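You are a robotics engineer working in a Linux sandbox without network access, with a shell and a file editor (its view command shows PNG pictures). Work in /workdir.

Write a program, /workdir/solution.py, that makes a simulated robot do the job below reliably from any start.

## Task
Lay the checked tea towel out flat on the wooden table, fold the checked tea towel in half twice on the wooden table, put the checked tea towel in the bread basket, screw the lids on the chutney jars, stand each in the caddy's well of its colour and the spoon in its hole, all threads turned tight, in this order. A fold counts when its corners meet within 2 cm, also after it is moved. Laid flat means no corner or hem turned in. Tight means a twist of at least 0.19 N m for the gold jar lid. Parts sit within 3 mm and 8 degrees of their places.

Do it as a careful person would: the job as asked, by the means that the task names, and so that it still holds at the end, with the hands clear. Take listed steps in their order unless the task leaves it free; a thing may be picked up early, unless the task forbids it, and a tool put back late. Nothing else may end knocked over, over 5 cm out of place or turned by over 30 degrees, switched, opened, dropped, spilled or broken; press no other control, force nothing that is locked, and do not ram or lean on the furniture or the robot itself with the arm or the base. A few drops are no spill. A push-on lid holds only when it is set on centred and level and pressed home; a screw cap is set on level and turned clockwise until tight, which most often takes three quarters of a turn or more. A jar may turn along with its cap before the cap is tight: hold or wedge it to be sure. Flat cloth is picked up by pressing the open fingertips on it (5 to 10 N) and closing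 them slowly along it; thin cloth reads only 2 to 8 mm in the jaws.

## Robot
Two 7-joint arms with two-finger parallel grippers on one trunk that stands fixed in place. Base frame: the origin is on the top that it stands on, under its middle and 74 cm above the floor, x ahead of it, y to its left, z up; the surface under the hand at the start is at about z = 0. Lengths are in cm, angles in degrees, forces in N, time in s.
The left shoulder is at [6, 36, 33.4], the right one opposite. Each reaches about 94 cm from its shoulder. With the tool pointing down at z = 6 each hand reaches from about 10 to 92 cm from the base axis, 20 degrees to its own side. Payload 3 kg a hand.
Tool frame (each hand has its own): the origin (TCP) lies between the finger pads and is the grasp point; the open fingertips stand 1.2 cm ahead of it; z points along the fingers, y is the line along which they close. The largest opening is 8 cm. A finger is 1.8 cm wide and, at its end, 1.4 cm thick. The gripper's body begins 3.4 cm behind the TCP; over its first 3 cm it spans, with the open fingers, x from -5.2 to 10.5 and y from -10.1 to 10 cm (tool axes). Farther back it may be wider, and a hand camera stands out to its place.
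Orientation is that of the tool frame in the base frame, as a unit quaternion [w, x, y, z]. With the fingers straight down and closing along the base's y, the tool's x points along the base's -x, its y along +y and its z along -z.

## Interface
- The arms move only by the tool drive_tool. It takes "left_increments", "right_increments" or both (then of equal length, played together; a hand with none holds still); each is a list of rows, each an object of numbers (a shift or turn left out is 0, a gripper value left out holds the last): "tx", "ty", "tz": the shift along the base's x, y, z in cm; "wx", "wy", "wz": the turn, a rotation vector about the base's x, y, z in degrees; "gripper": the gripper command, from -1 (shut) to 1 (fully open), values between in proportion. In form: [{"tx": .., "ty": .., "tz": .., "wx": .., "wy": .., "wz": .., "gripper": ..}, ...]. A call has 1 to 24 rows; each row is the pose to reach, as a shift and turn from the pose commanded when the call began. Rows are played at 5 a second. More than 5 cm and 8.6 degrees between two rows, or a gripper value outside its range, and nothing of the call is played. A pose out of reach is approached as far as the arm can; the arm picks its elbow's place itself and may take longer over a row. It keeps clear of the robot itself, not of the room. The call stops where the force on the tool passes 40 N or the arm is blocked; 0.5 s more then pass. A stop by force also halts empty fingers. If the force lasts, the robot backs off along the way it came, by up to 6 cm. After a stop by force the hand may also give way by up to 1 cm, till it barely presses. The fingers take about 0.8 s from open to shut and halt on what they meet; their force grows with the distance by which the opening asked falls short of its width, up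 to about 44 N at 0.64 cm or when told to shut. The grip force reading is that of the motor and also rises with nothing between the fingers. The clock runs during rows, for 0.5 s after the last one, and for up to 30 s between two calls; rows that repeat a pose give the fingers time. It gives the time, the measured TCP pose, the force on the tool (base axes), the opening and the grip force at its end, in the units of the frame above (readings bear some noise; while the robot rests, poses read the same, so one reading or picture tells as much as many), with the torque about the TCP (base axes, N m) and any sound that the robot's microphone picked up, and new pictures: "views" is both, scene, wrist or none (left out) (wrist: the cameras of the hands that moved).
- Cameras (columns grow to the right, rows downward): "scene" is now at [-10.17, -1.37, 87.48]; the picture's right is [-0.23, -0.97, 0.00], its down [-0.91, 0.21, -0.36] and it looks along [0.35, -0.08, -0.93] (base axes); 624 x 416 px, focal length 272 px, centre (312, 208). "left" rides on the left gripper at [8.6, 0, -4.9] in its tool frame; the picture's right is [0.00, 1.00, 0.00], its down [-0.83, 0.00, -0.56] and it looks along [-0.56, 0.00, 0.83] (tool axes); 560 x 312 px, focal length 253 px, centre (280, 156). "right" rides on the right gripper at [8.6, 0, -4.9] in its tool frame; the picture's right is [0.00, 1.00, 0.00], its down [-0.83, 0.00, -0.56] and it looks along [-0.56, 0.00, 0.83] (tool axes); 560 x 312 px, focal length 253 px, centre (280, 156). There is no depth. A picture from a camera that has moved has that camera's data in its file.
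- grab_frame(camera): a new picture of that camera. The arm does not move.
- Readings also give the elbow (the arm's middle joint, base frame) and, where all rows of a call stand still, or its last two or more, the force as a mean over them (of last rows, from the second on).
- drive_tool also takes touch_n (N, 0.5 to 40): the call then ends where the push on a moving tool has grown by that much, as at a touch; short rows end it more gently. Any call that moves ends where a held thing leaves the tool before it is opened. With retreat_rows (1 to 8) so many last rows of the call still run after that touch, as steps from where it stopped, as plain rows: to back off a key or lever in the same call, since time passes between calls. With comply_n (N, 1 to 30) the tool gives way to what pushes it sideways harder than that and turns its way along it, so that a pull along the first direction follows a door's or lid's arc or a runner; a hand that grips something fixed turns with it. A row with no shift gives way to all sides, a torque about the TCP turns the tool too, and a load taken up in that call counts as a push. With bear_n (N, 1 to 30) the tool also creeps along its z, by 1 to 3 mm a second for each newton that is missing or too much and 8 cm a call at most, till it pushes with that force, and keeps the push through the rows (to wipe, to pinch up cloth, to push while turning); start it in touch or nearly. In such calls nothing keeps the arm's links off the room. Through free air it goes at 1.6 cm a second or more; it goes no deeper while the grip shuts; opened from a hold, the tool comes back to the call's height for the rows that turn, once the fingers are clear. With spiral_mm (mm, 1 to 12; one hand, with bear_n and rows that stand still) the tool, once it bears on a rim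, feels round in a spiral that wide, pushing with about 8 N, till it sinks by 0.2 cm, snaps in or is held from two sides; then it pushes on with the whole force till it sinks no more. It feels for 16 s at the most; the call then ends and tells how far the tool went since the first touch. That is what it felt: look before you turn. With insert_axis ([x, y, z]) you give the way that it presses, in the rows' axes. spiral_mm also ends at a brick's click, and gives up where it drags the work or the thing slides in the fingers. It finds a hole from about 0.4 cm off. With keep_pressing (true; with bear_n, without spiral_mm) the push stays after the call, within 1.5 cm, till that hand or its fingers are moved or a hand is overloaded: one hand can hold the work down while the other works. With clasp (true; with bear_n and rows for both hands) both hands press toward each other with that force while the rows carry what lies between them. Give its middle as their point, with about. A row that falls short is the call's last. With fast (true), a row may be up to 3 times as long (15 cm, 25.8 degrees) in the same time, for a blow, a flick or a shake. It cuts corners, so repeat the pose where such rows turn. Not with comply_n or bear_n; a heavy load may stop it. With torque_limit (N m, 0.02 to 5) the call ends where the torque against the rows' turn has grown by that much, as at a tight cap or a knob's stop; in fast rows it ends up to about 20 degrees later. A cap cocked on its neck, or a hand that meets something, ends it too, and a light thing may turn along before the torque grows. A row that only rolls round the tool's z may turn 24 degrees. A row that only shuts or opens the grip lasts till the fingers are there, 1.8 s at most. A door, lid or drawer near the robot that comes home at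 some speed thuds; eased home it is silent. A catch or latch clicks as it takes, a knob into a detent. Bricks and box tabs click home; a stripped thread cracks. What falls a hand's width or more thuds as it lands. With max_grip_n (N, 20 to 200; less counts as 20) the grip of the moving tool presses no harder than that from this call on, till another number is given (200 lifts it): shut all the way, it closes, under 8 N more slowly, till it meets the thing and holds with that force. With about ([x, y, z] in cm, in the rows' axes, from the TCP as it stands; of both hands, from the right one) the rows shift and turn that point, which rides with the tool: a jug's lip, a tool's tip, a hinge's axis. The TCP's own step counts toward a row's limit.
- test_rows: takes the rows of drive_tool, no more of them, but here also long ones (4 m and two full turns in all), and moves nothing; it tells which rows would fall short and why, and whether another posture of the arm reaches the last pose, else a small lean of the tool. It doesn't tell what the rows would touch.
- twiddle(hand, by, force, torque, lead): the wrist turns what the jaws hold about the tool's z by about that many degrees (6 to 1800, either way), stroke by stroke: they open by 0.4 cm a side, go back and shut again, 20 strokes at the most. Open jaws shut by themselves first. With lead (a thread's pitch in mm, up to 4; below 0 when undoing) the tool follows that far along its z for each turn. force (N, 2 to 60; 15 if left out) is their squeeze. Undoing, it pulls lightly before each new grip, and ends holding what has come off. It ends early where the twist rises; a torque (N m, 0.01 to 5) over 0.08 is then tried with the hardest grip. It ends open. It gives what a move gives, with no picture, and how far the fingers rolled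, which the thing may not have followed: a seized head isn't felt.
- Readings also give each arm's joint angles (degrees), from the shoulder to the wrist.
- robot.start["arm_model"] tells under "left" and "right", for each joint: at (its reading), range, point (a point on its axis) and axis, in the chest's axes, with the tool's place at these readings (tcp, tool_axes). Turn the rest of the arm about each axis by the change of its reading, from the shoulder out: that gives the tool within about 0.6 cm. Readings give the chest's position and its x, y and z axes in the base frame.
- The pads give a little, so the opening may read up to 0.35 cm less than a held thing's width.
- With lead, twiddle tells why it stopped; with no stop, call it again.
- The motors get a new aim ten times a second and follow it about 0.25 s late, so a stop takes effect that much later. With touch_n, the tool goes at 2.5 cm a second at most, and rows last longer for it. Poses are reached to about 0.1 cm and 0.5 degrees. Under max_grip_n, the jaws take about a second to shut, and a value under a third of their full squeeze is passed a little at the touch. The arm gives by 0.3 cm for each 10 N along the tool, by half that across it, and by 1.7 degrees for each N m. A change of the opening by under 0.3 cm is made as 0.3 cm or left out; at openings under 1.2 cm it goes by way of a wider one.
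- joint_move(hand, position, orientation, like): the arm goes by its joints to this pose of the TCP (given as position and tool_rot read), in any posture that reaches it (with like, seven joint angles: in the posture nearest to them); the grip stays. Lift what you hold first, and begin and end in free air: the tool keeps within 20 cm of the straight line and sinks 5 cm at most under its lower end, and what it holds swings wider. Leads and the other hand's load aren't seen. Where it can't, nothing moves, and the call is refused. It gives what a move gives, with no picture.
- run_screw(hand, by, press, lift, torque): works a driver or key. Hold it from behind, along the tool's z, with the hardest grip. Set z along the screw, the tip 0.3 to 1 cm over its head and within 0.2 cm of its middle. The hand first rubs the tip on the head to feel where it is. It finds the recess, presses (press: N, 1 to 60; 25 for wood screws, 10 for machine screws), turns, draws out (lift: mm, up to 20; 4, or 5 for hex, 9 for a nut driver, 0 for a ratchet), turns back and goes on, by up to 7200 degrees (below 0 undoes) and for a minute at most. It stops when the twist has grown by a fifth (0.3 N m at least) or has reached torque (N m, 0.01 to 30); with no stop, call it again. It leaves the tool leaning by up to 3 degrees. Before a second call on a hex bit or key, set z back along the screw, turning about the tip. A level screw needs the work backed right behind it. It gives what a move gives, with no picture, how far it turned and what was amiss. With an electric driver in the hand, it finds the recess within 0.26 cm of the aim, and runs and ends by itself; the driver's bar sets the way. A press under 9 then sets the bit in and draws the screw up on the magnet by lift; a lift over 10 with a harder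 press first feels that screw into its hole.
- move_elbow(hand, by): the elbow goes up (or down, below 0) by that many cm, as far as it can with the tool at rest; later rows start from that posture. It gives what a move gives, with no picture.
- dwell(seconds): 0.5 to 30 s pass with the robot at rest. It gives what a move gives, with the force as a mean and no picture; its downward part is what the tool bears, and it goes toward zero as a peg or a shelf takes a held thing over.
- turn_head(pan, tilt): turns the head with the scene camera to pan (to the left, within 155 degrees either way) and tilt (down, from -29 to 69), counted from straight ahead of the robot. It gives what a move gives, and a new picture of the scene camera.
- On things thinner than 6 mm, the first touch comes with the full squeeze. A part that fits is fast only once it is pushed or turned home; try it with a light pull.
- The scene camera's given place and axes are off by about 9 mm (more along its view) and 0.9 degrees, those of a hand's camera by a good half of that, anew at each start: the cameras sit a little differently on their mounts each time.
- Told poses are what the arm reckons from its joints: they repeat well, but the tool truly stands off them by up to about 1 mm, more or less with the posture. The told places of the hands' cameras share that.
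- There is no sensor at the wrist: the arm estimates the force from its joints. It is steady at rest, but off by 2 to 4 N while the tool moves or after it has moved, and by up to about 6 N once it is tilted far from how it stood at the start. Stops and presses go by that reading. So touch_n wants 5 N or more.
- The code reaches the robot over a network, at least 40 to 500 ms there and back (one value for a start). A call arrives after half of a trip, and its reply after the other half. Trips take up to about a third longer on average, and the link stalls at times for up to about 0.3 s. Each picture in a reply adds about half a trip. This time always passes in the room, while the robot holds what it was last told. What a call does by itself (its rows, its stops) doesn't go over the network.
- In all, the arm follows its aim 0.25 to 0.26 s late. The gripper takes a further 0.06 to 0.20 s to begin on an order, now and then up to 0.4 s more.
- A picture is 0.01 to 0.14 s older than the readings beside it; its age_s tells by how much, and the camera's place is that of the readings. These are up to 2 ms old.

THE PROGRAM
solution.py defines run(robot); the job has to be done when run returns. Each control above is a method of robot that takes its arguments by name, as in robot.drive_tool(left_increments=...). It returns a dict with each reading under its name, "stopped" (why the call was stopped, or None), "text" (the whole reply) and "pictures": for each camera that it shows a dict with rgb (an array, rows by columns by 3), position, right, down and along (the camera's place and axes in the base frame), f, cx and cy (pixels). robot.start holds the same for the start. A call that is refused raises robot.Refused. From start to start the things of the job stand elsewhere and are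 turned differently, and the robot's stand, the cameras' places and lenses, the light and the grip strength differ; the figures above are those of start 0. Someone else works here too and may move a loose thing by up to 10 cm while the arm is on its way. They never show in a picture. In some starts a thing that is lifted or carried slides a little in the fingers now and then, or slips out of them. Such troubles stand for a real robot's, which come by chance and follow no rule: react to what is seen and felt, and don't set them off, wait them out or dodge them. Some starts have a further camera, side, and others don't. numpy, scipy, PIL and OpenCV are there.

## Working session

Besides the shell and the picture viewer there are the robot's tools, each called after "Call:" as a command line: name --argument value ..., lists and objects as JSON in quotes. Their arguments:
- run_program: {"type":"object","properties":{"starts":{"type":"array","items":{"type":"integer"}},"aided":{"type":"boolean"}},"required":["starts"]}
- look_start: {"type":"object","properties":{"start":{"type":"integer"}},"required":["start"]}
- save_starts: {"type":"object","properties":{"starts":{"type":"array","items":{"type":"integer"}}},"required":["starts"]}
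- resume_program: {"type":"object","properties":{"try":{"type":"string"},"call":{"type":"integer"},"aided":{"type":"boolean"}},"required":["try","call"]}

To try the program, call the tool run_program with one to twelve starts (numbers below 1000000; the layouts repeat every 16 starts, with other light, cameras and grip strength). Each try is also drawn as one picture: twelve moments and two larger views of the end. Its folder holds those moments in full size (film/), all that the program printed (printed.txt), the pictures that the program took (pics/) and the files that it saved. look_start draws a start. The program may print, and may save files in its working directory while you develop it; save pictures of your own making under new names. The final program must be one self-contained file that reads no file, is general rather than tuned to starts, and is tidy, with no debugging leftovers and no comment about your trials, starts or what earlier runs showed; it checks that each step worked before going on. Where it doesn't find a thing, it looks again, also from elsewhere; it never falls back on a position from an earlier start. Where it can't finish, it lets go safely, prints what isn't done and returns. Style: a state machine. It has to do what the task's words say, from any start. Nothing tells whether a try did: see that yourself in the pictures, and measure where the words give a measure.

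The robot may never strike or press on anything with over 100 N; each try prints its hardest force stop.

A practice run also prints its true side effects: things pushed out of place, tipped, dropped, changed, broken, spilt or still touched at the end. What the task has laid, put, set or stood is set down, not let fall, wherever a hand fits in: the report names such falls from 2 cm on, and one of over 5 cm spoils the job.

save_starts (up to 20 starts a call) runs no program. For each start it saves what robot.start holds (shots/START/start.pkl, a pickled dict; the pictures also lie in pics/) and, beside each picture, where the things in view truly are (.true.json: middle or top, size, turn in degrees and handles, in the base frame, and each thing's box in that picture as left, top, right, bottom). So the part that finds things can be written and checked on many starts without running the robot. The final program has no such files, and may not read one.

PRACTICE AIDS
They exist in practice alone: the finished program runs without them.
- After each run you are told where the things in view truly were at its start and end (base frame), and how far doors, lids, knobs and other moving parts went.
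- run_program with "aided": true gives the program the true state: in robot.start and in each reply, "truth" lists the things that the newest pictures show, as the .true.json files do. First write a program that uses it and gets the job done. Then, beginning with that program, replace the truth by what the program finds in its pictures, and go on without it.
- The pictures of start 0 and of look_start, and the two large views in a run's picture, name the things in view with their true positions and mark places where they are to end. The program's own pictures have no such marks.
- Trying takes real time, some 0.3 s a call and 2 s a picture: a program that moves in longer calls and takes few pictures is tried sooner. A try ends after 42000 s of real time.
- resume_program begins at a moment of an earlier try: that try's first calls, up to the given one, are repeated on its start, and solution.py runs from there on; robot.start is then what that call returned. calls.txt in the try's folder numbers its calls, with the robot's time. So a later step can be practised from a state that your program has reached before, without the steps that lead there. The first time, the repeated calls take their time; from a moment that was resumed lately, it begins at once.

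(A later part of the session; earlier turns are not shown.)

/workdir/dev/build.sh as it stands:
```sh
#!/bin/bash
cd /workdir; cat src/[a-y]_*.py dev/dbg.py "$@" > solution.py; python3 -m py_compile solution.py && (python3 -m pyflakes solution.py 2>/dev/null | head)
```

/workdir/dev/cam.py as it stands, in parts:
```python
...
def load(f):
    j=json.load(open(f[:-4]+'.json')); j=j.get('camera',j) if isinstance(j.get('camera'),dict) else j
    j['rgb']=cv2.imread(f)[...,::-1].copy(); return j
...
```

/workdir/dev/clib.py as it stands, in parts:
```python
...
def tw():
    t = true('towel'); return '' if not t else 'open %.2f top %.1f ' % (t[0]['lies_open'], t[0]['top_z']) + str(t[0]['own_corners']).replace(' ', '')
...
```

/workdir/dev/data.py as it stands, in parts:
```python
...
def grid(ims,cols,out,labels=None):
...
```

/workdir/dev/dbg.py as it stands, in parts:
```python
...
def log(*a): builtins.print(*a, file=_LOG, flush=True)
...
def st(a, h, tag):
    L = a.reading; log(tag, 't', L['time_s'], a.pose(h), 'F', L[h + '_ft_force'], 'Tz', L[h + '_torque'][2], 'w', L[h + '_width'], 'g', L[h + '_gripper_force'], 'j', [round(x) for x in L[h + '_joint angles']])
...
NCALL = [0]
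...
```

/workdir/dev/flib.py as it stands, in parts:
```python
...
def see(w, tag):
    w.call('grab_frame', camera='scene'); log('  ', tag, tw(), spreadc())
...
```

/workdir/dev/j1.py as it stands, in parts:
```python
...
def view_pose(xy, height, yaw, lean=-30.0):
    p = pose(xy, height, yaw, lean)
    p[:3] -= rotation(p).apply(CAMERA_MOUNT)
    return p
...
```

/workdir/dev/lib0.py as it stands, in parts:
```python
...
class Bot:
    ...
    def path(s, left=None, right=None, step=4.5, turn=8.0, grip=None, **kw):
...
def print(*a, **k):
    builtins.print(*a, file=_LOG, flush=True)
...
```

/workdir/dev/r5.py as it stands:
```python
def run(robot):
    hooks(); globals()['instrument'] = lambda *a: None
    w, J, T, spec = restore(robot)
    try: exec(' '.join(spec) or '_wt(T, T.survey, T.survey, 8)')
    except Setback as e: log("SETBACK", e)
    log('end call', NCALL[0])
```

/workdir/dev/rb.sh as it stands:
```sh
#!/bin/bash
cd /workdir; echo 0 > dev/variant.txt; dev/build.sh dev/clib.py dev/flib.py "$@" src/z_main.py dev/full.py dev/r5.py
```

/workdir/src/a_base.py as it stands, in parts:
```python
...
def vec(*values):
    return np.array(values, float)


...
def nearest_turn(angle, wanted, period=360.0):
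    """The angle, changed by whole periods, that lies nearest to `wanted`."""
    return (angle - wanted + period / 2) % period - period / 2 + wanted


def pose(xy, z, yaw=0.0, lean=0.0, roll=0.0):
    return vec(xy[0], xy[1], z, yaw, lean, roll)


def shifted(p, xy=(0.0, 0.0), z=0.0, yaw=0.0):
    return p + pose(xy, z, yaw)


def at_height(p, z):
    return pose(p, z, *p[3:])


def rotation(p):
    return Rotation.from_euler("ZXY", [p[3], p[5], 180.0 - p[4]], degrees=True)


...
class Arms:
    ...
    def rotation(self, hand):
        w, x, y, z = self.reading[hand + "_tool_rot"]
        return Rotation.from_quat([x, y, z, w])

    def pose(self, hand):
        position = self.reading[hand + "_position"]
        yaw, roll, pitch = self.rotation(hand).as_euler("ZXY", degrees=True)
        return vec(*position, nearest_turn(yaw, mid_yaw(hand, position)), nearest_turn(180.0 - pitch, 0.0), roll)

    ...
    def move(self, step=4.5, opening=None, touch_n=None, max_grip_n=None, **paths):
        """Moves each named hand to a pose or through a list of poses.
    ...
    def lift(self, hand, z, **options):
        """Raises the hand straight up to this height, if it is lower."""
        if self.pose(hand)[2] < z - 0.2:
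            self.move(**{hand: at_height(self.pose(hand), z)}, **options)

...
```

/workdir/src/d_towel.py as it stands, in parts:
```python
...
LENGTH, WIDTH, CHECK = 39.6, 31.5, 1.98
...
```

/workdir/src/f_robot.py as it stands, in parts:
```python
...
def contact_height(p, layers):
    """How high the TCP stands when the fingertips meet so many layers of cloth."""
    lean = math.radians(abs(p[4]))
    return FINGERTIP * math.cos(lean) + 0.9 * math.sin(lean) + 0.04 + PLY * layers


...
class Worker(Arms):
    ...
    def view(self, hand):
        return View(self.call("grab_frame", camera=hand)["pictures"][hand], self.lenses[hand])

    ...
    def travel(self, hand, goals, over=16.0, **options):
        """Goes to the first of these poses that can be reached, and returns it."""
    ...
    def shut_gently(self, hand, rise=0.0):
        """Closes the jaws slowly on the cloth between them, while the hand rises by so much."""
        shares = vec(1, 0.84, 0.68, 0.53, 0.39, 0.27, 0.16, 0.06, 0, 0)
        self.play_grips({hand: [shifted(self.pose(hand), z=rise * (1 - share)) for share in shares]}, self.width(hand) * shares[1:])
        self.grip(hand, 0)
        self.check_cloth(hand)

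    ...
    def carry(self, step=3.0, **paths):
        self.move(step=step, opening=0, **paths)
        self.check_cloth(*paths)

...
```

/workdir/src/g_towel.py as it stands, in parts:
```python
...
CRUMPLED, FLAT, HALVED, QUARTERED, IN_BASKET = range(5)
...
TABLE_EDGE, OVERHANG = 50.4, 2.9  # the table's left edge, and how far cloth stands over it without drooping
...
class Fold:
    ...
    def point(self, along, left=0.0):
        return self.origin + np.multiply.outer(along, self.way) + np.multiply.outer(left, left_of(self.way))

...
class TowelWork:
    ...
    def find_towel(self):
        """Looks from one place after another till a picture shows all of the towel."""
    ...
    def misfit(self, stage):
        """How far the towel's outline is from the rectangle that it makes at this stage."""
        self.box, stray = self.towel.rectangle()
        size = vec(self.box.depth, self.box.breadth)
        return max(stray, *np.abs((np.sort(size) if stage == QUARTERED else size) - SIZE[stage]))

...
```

View /tmp/m.png

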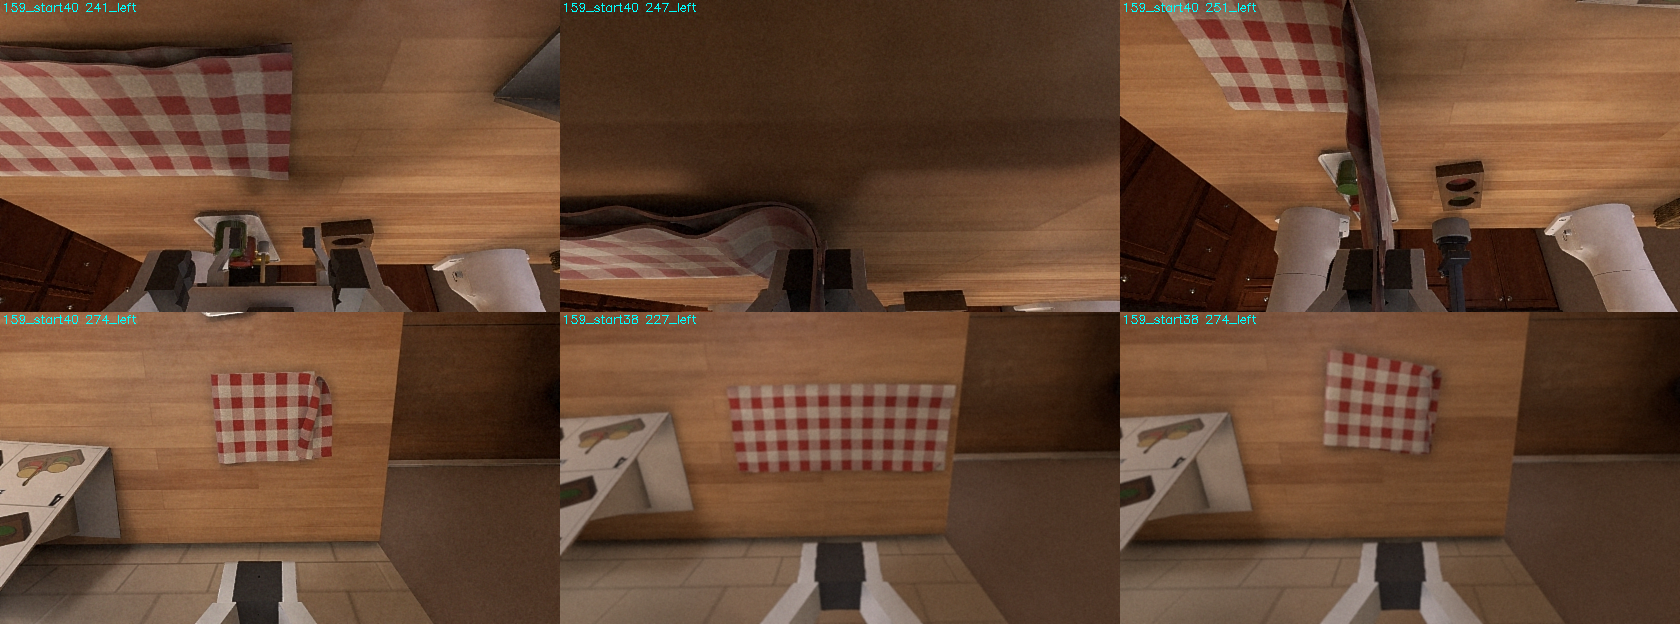

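```bash
cd /workdir && for s in 32 35 36 37 38 39 40 41 42; do echo $s; grep -B1 "scoop" runs/159_start$s/log.txt | grep -v '^--' | paste - - | sed 's/\[[^]]*\]//g'; done
```

```text
32
   press l F9.8 dz0.02 r0.14 r F6.6 dz0.02 r-0.08	   scoop l  w0.29 r  w0.26
   press l F9.1 dz-0.03 r-0.13 r F4.1 dz-0.05 r-0.08	   scoop l  w0.38 r  w0.50
35
   press l F9.8 dz-0.01 r0.14 r F7.7 dz0.00 r-0.08	   scoop l  w0.25 r  w0.32
   press l F5.1 dz-0.04 r-0.33 r F3.9 dz-0.02 r-0.08	   scoop l  w0.63 r  w1.07
36
   press l F5.8 dz0.01 r0.14 r F4.2 dz0.03 r-0.05	   scoop l  w0.26 r  w0.23
   press l F4.7 dz-0.00 r-0.26 r F7.6 dz0.01 r-0.22	   scoop l  w0.61 r  w0.96
37
   press l F9.6 dz0.01 r0.22 r F8.0 dz0.05 r-0.05	   scoop l  w0.24 r  w0.24
   press l F9.8 dz-0.00 r-0.10 r F7.0 dz0.00 r-0.16	   scoop l  w0.65 r  w0.46
38
   press l F7.6 dz-0.01 r0.22 r F4.3 dz-0.02 r-0.09	   scoop l  w0.26 r  w0.24
   press l F9.7 dz-0.01 r-0.23 r F2.2 dz-0.05 r-0.21	   scoop l  w0.45 r  w0.33
39
   press l F8.7 dz0.01 r0.06 r F8.1 dz-0.01 r0.02	   scoop l  w0.26 r  w0.24
   press l F7.6 dz0.01 r-0.27 r F3.2 dz0.00 r-0.32	   scoop l  w0.38 r  w0.34
40
   press l F11.0 dz-0.01 r0.14 r F6.3 dz-0.01 r0.00	   scoop l  w0.25 r  w0.28
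   press l F8.8 dz0.02 r-0.06 r F4.3 dz0.02 r-0.07	   scoop l  w0.40 r  w0.35
   press l F11.1 dz-0.01 r0.22 r F5.1 dz-0.03 r0.04	   scoop l  w0.25 r  w0.25
   press l F6.0 dz0.05 r-0.19 r F4.8 dz0.02 r-0.02	   scoop l  w0.25 r  w0.30
41
   press l F9.2 dz0.04 r0.22 r F7.5 dz0.02 r-0.07	   scoop l  w0.29 r  w0.24
   press l F6.6 dz-0.00 r-0.17 r F5.5 dz-0.02 r-0.34	   scoop l  w0.51 r  w0.81
42
   press l F8.1 dz0.03 r0.14 r F7.6 dz-0.02 r-0.02	   scoop l  w0.25 r  w0.25
   press l F6.7 dz0.03 r-0.07 r F5.1 dz-0.06 r-0.26	   scoop l  w0.50 r  w0.45
```

```bash
cd /workdir && cat > dev/sc.py <<'E'
import sys,glob,cv2,numpy as np,json
sys.path.insert(0,'/workdir/dev'); from data import grid
ims=[];lab=[]
for d in sorted(glob.glob('/workdir/runs/%s_start*'%sys.argv[1])):
    fs=sorted(glob.glob(d+'/pics/*.png'),key=lambda f:int(f.split('/')[-1].split('_')[0]))
    pairs=[(a,b) for a,b in zip(fs,fs[1:]) if 'left' in a and 'right' in b and int(b.split('/')[-1].split('_')[0])==int(a.split('/')[-1].split('_')[0])+1]
    pairs=[p for p in pairs if json.load(open(p[0][:-4]+'.json'))['position'][1]<22][:2]
    for k,(a,b) in enumerate(pairs):
        for f in (a,b):
            im=cv2.imread(f)[150:312,200:360]; im=cv2.resize(im,None,fx=1.3,fy=1.3,interpolation=cv2.INTER_CUBIC)
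            ims.append((255*(im/255.)**.65).astype(np.uint8)[...,::-1]); lab.append(d.split('start')[-1]+' '+f.split('/')[-1][:-4])
grid(ims,8,'/tmp/m.png',lab)
E
python3 dev/sc.py 159
```

```text
(no output)
```

View /tmp/m.png

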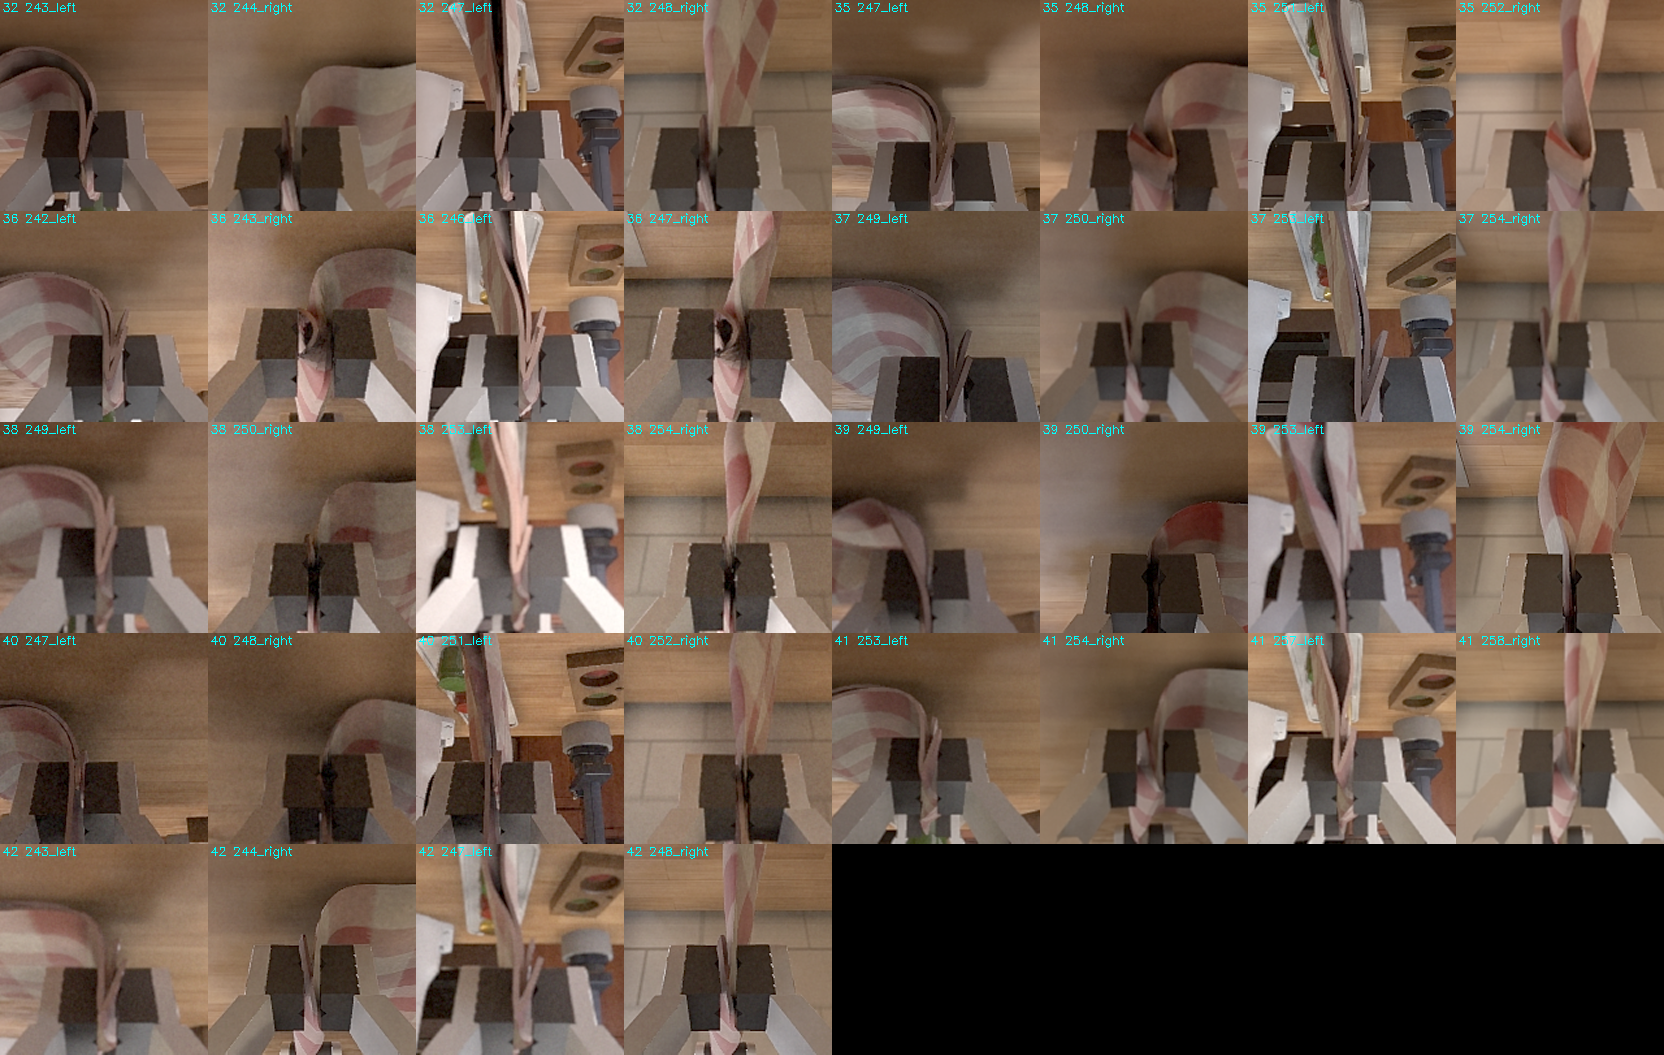

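```bash
cd /workdir
for s in 32 35 36 37 38 39 40 41 42; do echo $s $(grep -A12 -m1 "^fold_once" runs/159_start$s/log.txt | grep -E "^(survey|bring|fold)" | awk '{print $1"@"$NF}'); done; sed -n 175,200p runs/159_start37/calls.txt | cut -c1-110; cat src/d_towel.py
```

```text
32 fold_once@152 survey@184 bring_back@187 survey@192
35 fold_once@151 survey@188
36 fold_once@152 survey@184 bring_back@187 survey@192
37 fold_once@161 survey@193 bring_back@196 survey@201
38 fold_once@160 survey@192 bring_back@195 survey@200
39 fold_once@153 survey@184 bring_back@187 survey@192
40 fold_once@157 survey@189 bring_back@192 survey@197
41 fold_once@159 survey@194 bring_back@197
42 fold_once@152 survey@184 bring_back@187 survey@192
175 262.1 s drive_tool
176 262.1 s grab_frame
177 262.3 s grab_frame
178 266.2 s drive_tool
179 266.3 s grab_frame
180 269.1 s drive_tool
181 273.1 s drive_tool
182 274.0 s drive_tool
183 274.1 s grab_frame
184 274.2 s test_rows
185 279.8 s drive_tool
186 282.0 s drive_tool
187 282.8 s move_elbow
188 282.9 s test_rows
189 286.1 s drive_tool
190 288.0 s drive_tool
191 289.6 s drive_tool
192 290.6 s drive_tool
193 290.7 s grab_frame
194 290.8 s test_rows
195 294.8 s drive_tool
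196 294.9 s grab_frame
197 295.2 s test_rows
198 299.4 s drive_tool
199 301.2 s drive_tool
200 303.1 s drive_tool


# ---------------------------------------------------------------- finding the towel

LENGTH, WIDTH, CHECK = 39.6, 31.5, 1.98
FINGER_ROW = 228  # a hand camera sees its own fingers below this row


class Corner:
    """A point of the towel's outline, the heading from it into the cloth, and how like a true corner it looks."""

    def __init__(self, xy, inward, likeness):
        self.xy, self.inward, self.likeness = xy, inward, likeness


class Rectangle:
    """A rectangle on the table; `ahead` is the direction of its sides that lies nearest to x."""

    def __init__(self, centre, yaw, depth, breadth):
        self.centre, self.yaw, self.depth, self.breadth = centre, yaw, depth, breadth
        self.ahead, self.left = toward(yaw), toward(yaw + 90)

    def point(self, ahead, left):
        return self.centre + np.multiply.outer(ahead, self.ahead) + np.multiply.outer(left, self.left)

    def corners(self):
        return self.point(self.depth / 2 * vec(-1, -1, 1, 1), self.breadth / 2 * vec(-1, 1, 1, -1))


def checks(along, across):
    """The redness of the weave at these distances from the outer edges of a red check."""
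    first, second = (np.clip(0.5 + 1.5 * np.sin(np.pi * d / CHECK), 0, 1) for d in (along, across))
    return 0.25 * (first + second) + 0.5 * first * second


def woodiness(red, yellow):
    """A measure of colour that is lower for both the white and the red of the cloth than for the wood next to it."""
    return yellow - 0.6 * np.maximum(red - yellow - 0.15, 0)


def correlation(a, b):
    a, b = (x - x.mean(axis=-1, keepdims=True) for x in (a, b))
    return (a * b).sum(axis=-1) / np.sqrt((a * a).sum(axis=-1) * (b * b).sum(axis=-1) + 1e-9)


class Towel:
    """The towel as one picture shows it, mapped onto the level z. Its red checks tell it from other things."""

    def __init__(self, view, near, reach=32.0, z=0.15, last_row=FINGER_ROW):
        grid = self.grid = Grid(near - reach, near + reach, 0.14)
        colours = view.sample(grid.xy, z)
        seen = np.isfinite(colours[..., 0]) & (view.project(with_height(grid.xy, z))[..., 1] < last_row)
        red, yellow = (np.where(seen, tint, 0).astype(np.float32)
                       for tint in view.tint(cv2.GaussianBlur(np.nan_to_num(colours), (0, 0), 1.0)))
        self.redness = red
        spots = cv2.morphologyEx(((red > 0.12) & (red - yellow > 0.3)).astype(np.uint8), cv2.MORPH_OPEN, grid.disc(0.3))
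        labels, count = ndimage.label(cv2.dilate(spots, grid.disc(2.2)))
        numbers = [ndimage.label(spots * (labels == label))[1] for label in range(1, count + 1)]
        self.found = max(numbers, default=0) >= 3
        if not self.found:
            return
        mask = self.cloth_around(spots * (labels == 1 + np.argmax(numbers)), red, yellow, seen)
        contour = max(cv2.findContours(mask, cv2.RETR_EXTERNAL, cv2.CHAIN_APPROX_NONE)[0], key=cv2.contourArea)
        self.mask = cv2.drawContours(np.zeros_like(mask), [contour], 0, 1, cv2.FILLED)
        self.soft_mask = cv2.GaussianBlur(self.mask.astype(np.float32), (0, 0), 1.0)
        self.outline = grid.low + grid.cell * contour[:, 0]
        self.centre = grid.xy[self.mask > 0].mean(axis=0)
        self.area = self.mask.sum() * grid.cell ** 2
        self.in_sight = cv2.erode(seen.astype(np.uint8), grid.disc(0.7), borderValue=0)
        self.rim = self.outline[self.in_sight[contour[:, 0, 1], contour[:, 0, 0]] > 0]
        self.whole = len(self.rim) == len(self.outline)

    def cloth_around(self, spots, red, yellow, seen):
        """Tells cloth from the wood next to it, even where that shines."""
        grid = self.grid
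        distance = ndimage.distance_transform_edt(spots == 0) * grid.cell
        core = cv2.morphologyEx(spots, cv2.MORPH_CLOSE, grid.disc(2.4)) > 0
        shade = woodiness(red, yellow)
        cloth = grid.mean_where(shade, core & (cv2.dilate(spots, grid.disc(0.3)) == 0), 2.0)
        shade = np.minimum(shade - cloth, 0.3)
        wood = grid.mean_over(cv2.dilate(grid.mean_over(shade * seen, 0.4), grid.disc(1.5)), 0.8)
        for _ in range(3):
            mask = seen & (((shade < wood / 2) & (distance < 3.4)) | (core & (shade < 0.09)))
            mask = cv2.morphologyEx(mask.astype(np.uint8), cv2.MORPH_OPEN, grid.disc(0.15))
            bare = seen & (ndimage.binary_fill_holes(cv2.dilate(mask, grid.disc(0.3))) == 0) & (shade > 0.02)
            wood = grid.mean_where(shade, bare, 0.6)
        filled = ndimage.binary_fill_holes(mask).astype(np.uint8)
        return filled & cv2.dilate(cv2.morphologyEx(filled, cv2.MORPH_OPEN, grid.disc(0.9)), grid.disc(0.45))

    def corners(self, least=0.72):
        """The true corners that lie flat and free, the clearest first."""
        cover = self.grid.at(self.grid.mean_over(self.mask, 2.0), self.outline)
        peaks = (cover == ndimage.minimum_filter1d(cover, 31, mode="wrap")) & (cover > 0.15) & (cover < 0.4)
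        peaks &= self.grid.at(self.in_sight, self.outline) > 0.9
        fitted = sorted((self.fit_corner(xy) for xy in self.outline[peaks]), key=lambda corner: -corner.likeness)
        return [corner for i, corner in enumerate(fitted)
                if corner.likeness > least and all(norm(corner.xy - other.xy) > 2 for other in fitted[:i])]

    def inward_at(self, xy, radius):
        close = (self.mask > 0) & (np.linalg.norm(self.grid.xy - xy, axis=2) < radius)
        return heading(self.grid.xy[close].mean(axis=0) - xy)

    def fit_corner(self, guess):
        """Fits two square edges to the outline here and compares the cloth between them with the weave."""
        steps = np.arange(0.3, 4.6, 0.3)
        rim = np.concatenate([np.c_[steps, 0 * steps + gap] for gap in (0.2, 0.45, -0.2, -0.45)])
        rim, side = np.r_[rim, rim[:, ::-1]], np.tile(np.sign(rim[:, 1]), 2)
        shifts, inward = np.arange(-0.75, 0.76, 0.15), self.inward_at(guess, 3.5)
        places = guess + np.array(list(itertools.product(shifts, shifts)))
        best = (-1.0,)
        for angle in inward + np.arange(-12, 12.1, 2):
            edges = np.array([toward(angle - 45), toward(angle + 45)])
            fits = (2 * self.grid.at(self.soft_mask, places[:, None] + rim @ edges) - 1) @ side / len(side)
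            best = max(best, (fits.max(), angle, places[fits.argmax()], edges), key=lambda trial: trial[0])
        fit, angle, xy, edges = best
        patch = np.array(list(itertools.product(steps, steps)))
        weaves = np.array([checks(*(patch + CHECK * vec(*phase)).T) for phase in itertools.product((0, 1), (0, 1))])
        return Corner(xy, angle, min(fit, correlation(weaves, self.grid.at(self.redness, xy + patch @ edges)).max()))

    def tip(self, direction):
        """The end of the towel in this direction: a true corner if one lies there, else its farthest point."""
        reach = self.outline @ direction
        corners = [corner for corner in self.corners(0.6) if corner.xy @ direction > reach.max() - 2.5]
        xy = self.outline[reach.argmax()]
        return corners[0] if corners else Corner(xy, self.inward_at(xy, 7.0), 0.0)

    def skew(self, corner):
        """By how much a corner's edges are turned from the weave that shows in the towel's middle."""
        close = np.linalg.norm(self.grid.xy - self.centre, axis=2) < 6.0
        waves = np.exp(1j * np.pi / CHECK * self.grid.xy[close] @ np.array([toward(angle) for angle in range(180)]).T)
        strength = np.abs((self.redness[close] - self.redness[close].mean()) @ waves)
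        return abs(nearest_turn(corner.inward - 45 - np.argmax(strength[:90] + strength[90:]), 0, 90))

    def long_side(self, corner):
        """1 if a corner's long edge is its left one, -1 if it is its right one, and 0 where that does not show."""
        left, right = (((self.outline - corner.xy) @ toward(corner.inward + turn)).max() for turn in (45, -45))
        return int(np.sign(left - right)) if max(left, right) > WIDTH + 0.5 else 0

    def rectangle(self):
        """The rectangle along the outline's four sides, and how far the outline strays from it."""
        centre, _, angle = cv2.minAreaRect(self.outline.astype(np.float32))
        centre, yaw = np.array(centre), nearest_turn(angle, 0.0, 90.0)
        for _ in range(3):
            local = (self.outline - centre) @ np.array([toward(yaw), toward(yaw + 90)]).T
            sides = np.c_[local, -local]
            nearest = (sides - sides.max(axis=0)).argmax(axis=1)
            offsets = np.array([np.median(sides[nearest == i, i]) for i in range(4)])
            across, gaps = (sides[np.arange(len(sides)), (nearest + k) % 4] for k in (1, 0))
            gaps = gaps - offsets[nearest]
            centre = centre + (offsets[:2] - offsets[2:]) / 2 @ np.array([toward(yaw), toward(yaw + 90)])
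            yaw -= math.degrees(np.clip(gaps, -0.5, 0.5) @ across / (across @ across))
        box = Rectangle(centre, yaw, *(offsets[:2] + offsets[2:] + self.grid.cell))
        missing = max(np.linalg.norm(self.outline - corner, axis=1).min() for corner in box.corners())
        return box, max(np.abs(gaps).max(), missing - 0.3)

    def evenness(self, box):
        """How well the worst patch of the rectangle shows one regular weave that runs along its sides."""
        steps = np.arange(-2.8, 2.9, 0.4)
        patch = np.array(list(itertools.product(steps, steps)))
        phases = np.arange(0, 2 * CHECK, CHECK / 6)
        weaves = np.array([checks(*(patch + phase).T) for phase in itertools.product(phases, phases)])
        spans = [np.linspace(3.4 - size / 2, size / 2 - 3.4, round(size / 3.5)) for size in (box.depth, box.breadth)]
        return min(correlation(weaves, self.grid.at(self.redness, box.point(*(patch + middle).T))).max()
                   for middle in itertools.product(*spans))


def fit_end(outline, end, way, breadth):
    """Fits the end of a strip about this broad to points of its outline; returns its middle and the way toward it."""
    expected = breadth
    for _ in range(12):
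        along, across = ((outline - end) @ np.array([way, left_of(way)]).T).T
        beside, side = np.abs(across) - breadth / 2, np.sign(across)
        front = along > beside
        gaps = np.where(front, along, beside)
        used = (along > -9) & (np.abs(gaps) < 4) & (np.hypot(along, beside) > 2)
        if min((used & front).sum(), (used & ~front).sum()) < 15:
            raise Setback("the edge to fold onto is not to be seen")
        slopes = np.c_[front, ~front * side, ~front / 2, np.where(front, -across, side * along)]
        weights = used / np.sqrt(np.maximum(np.abs(gaps), 0.15))
        ahead, left, wider, turn = np.linalg.lstsq(np.r_[slopes * weights[:, None], [(0, 0, 2, 0)]],
                                                   np.r_[gaps * weights, 2 * (expected - breadth)], rcond=None)[0]
        end, way, breadth = end + ahead * way + left * left_of(way), toward(heading(way) + math.degrees(turn)), breadth + wider
    return end, way
```

```bash
cd /workdir && cat > dev/k1.py <<'E'
def edgewise(xy, z, spin, dip=15.0, aim=-90.0):
    turned = rotation(pose(xy, z, aim, 90 - dip)) * Rotation.from_euler("Z", spin - 90, degrees=True).inv()
    yaw, roll, pitch = turned.as_euler("ZXY", degrees=True)
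    return pose(xy, z, nearest_turn(yaw, aim), nearest_turn(180.0 - pitch, 0.0), roll)
def spy(w):
    w.travel('right', [view_pose(vec(43, 14), 22, 80, 33)], over=22)
def turn_strip(T):
    w = T.worker; T.find_towel(); T.misfit(HALVED); box = T.box
    z = contact_height(pose((0, 0), 0), 2) - 0.3
    p = pose(box.centre, z, box.yaw - 135)
    w.travel('left', at_height(p, 3), over=12, opening=8.0)
    w.move(left=p, step=0.3); q = w.pose('left')
    w.move(left=[q + pose((-1, 2), 0, 45), q + pose((-3, 9), 0, 90 - box.yaw)], step=0.4)
    w.lift('left', 10)
    T.place = vec(54, 36)
    T.find_towel(); log('misfit', T.misfit(HALVED)); box = T.box
    press = box.point(0, box.breadth / 2 - 5)
    p = pose(press, z, box.yaw - 90)
    w.travel('left', at_height(p, 3), over=12, opening=8.0)
    w.move(left=p, step=0.3); q = w.pose('left')
    w.move(left=pose((46, TABLE_EDGE + OVERHANG - 5), q[2], -90), step=0.7)
    w.lift('left', 10)
    log('placed call', NCALL[0])
    spy(w); w.view('right'); see(w, 'placed')
def edge_fold(T, end=65.8, path=None, dip=15, hold=1.6, inset=1.3, z0=0.45):
    w = T.worker; y = TABLE_EDGE + OVERHANG - inset; x0 = end - hold; R = LENGTH / 2 - hold; xm = end - LENGTH / 2
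    g = edgewise((x0, y), z0, 180, dip)
    w.move(left=[pose((x0 - 4, y), 20, -150), shifted(g, (0, 7), 10), shifted(g, (0, 5), 0)], opening=6.5); st(w, 'left', 'before')
    w.view('left')
    w.move(left=shifted(g, z=-0.3), step=1.0, touch_n=8)
    w.shut_gently('left', 0.3); w.view('left'); see(w, 'taken'); log('taken call', NCALL[0])
    for u, v, spin, d in path or [(0.9, 0.3, 150, 10), (0.6, 0.65, 120, 0), (0, 0.85, 80, 0), (-0.6, 0.6, 45, 0), (-0.9, 0.3, 22, 10), (-1, 0.13, 5, 15)]:
        a = w.pose('left'); w.carry(left=edgewise((xm + u * R, y), v * R, spin, d), step=2.0); st(w, 'left', 'arc'); w.view('right'); log('   ', tw())
    w.view('left')
E
python3 - <<'E'
exec(open('/workdir/src/a_base.py').read()); exec(open('/workdir/dev/k1.py').read())
np.set_printoptions(precision=1,suppress=True)
for s,d in ((0,15),(5,15),(22,10),(45,0),(80,0),(120,0),(150,10),(180,15)):
    p=edgewise((0,0),0,s,d); print(s,p,rotation(p).apply([1,0,0]),rotation(p).apply([0,0,1]))
E
echo "159_start37 2 1 193 turn_strip(T);edge_fold(T)" > dev/resume.txt; dev/rb.sh dev/k1.py
```

```text
0 [   0.    0.    0. -180.    0.   75.] [ 1.  0. -0.] [-0.  -1.  -0.3]
5 [   0.     0.     0.  -161.3   18.    74.2] [ 1.   0.  -0.1] [-0.  -1.  -0.3]
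22 [   0.     0.     0.  -113.3   64.8   65.9] [ 0.9  0.1 -0.4] [-0.  -1.  -0.2]
45 [  0.   0.   0. -90.  90.  45.] [ 0.7  0.  -0.7] [ 0. -1.  0.]
80 [  0.   0.   0. -90.  90.  10.] [ 0.2 -0.  -1. ] [ 0. -1.  0.]
120 [  0.   0.   0. -90.  90. -30.] [-0.5 -0.  -0.9] [ 0. -1.  0.]
150 [  0.    0.    0.  -73.3  70.6 -58.5] [-0.9  0.1 -0.5] [-0.  -1.  -0.2]
180 [  0.   0.   0.   0.   0. -75.] [-1. -0. -0.] [ 0.  -1.  -0.3]
```

```bash
cd /workdir && sed -i 's/pose((x0 - 4, y), 20, -150)/pose((x0 - 4, y), 20, 0)/' dev/k1.py && dev/rb.sh dev/k1.py
```

```text
(no output)
```

Call:
resume_program --try "159_start37" --call 193 --aided true

```text
start 37: the program ran to its end; ended at 359 s after 42 calls; force stops 0; side effects: naan towel is still touched; picture: runs/160_start37/film.png
truly, at the start (base frame, cm): checked tea towel middle [22.6, -24.2, 1.8], its own corners [[19.6, -16.6, 0.1], [14.1, -22.2, 2.0], [29.0, -35.4, 0.3], [36.9, -20.6, 0.1]], 31% lying open; wooden table top [36.9, -26.2, 0.0], turned -90.0 degrees; wooden caddy middle [19.7, 2.0, 1.2], turned -118.0 degrees; cilantro chutney jar middle [31.1, 17.5, 3.0], turned -90.0 degrees; tomato chutney jar middle [23.3, 17.5, 3.0], turned -90.0 degrees; chutney spoon middle [19.4, 14.3, 6.3], turned -90.0 degrees; gold jar lid middle [15.5, 17.5, 1.1], turned -90.0 degrees; gold jar lid middle [7.7, 17.5, 1.1], turned -90.0 degrees; leaflet middle [63.0, -19.5, 13.3], turned -85.0 degrees; bread basket middle [17.9, -57.8, 2.0], turned -83.0 degrees
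truly, at the end (base frame, cm): checked tea towel middle [36.0, 45.9, 0.8], its own corners [[28.3, 53.1, 2.6], [27.3, 52.6, 2.6], [25.2, 52.3, -0.6], [24.8, 52.2, 0.9]], 28% lying open; wooden table top [36.9, -26.2, 0.0], turned -90.0 degrees; wooden caddy middle [19.7, 2.0, 1.2], turned -118.0 degrees; cilantro chutney jar middle [31.1, 17.5, 3.0], turned -90.0 degrees; tomato chutney jar middle [23.3, 17.5, 3.0], turned -90.0 degrees; chutney spoon middle [19.4, 14.3, 6.3], turned -90.0 degrees; gold jar lid middle [15.5, 17.5, 1.1], turned -90.0 degrees; gold jar lid middle [7.7, 17.5, 1.1], turned -90.0 degrees; narrow dish middle [19.4, 17.5, 1.3], turned -90.0 degrees; thumb nut middle [29.4, 27.5, -32.2], turned -90.0 degrees
```

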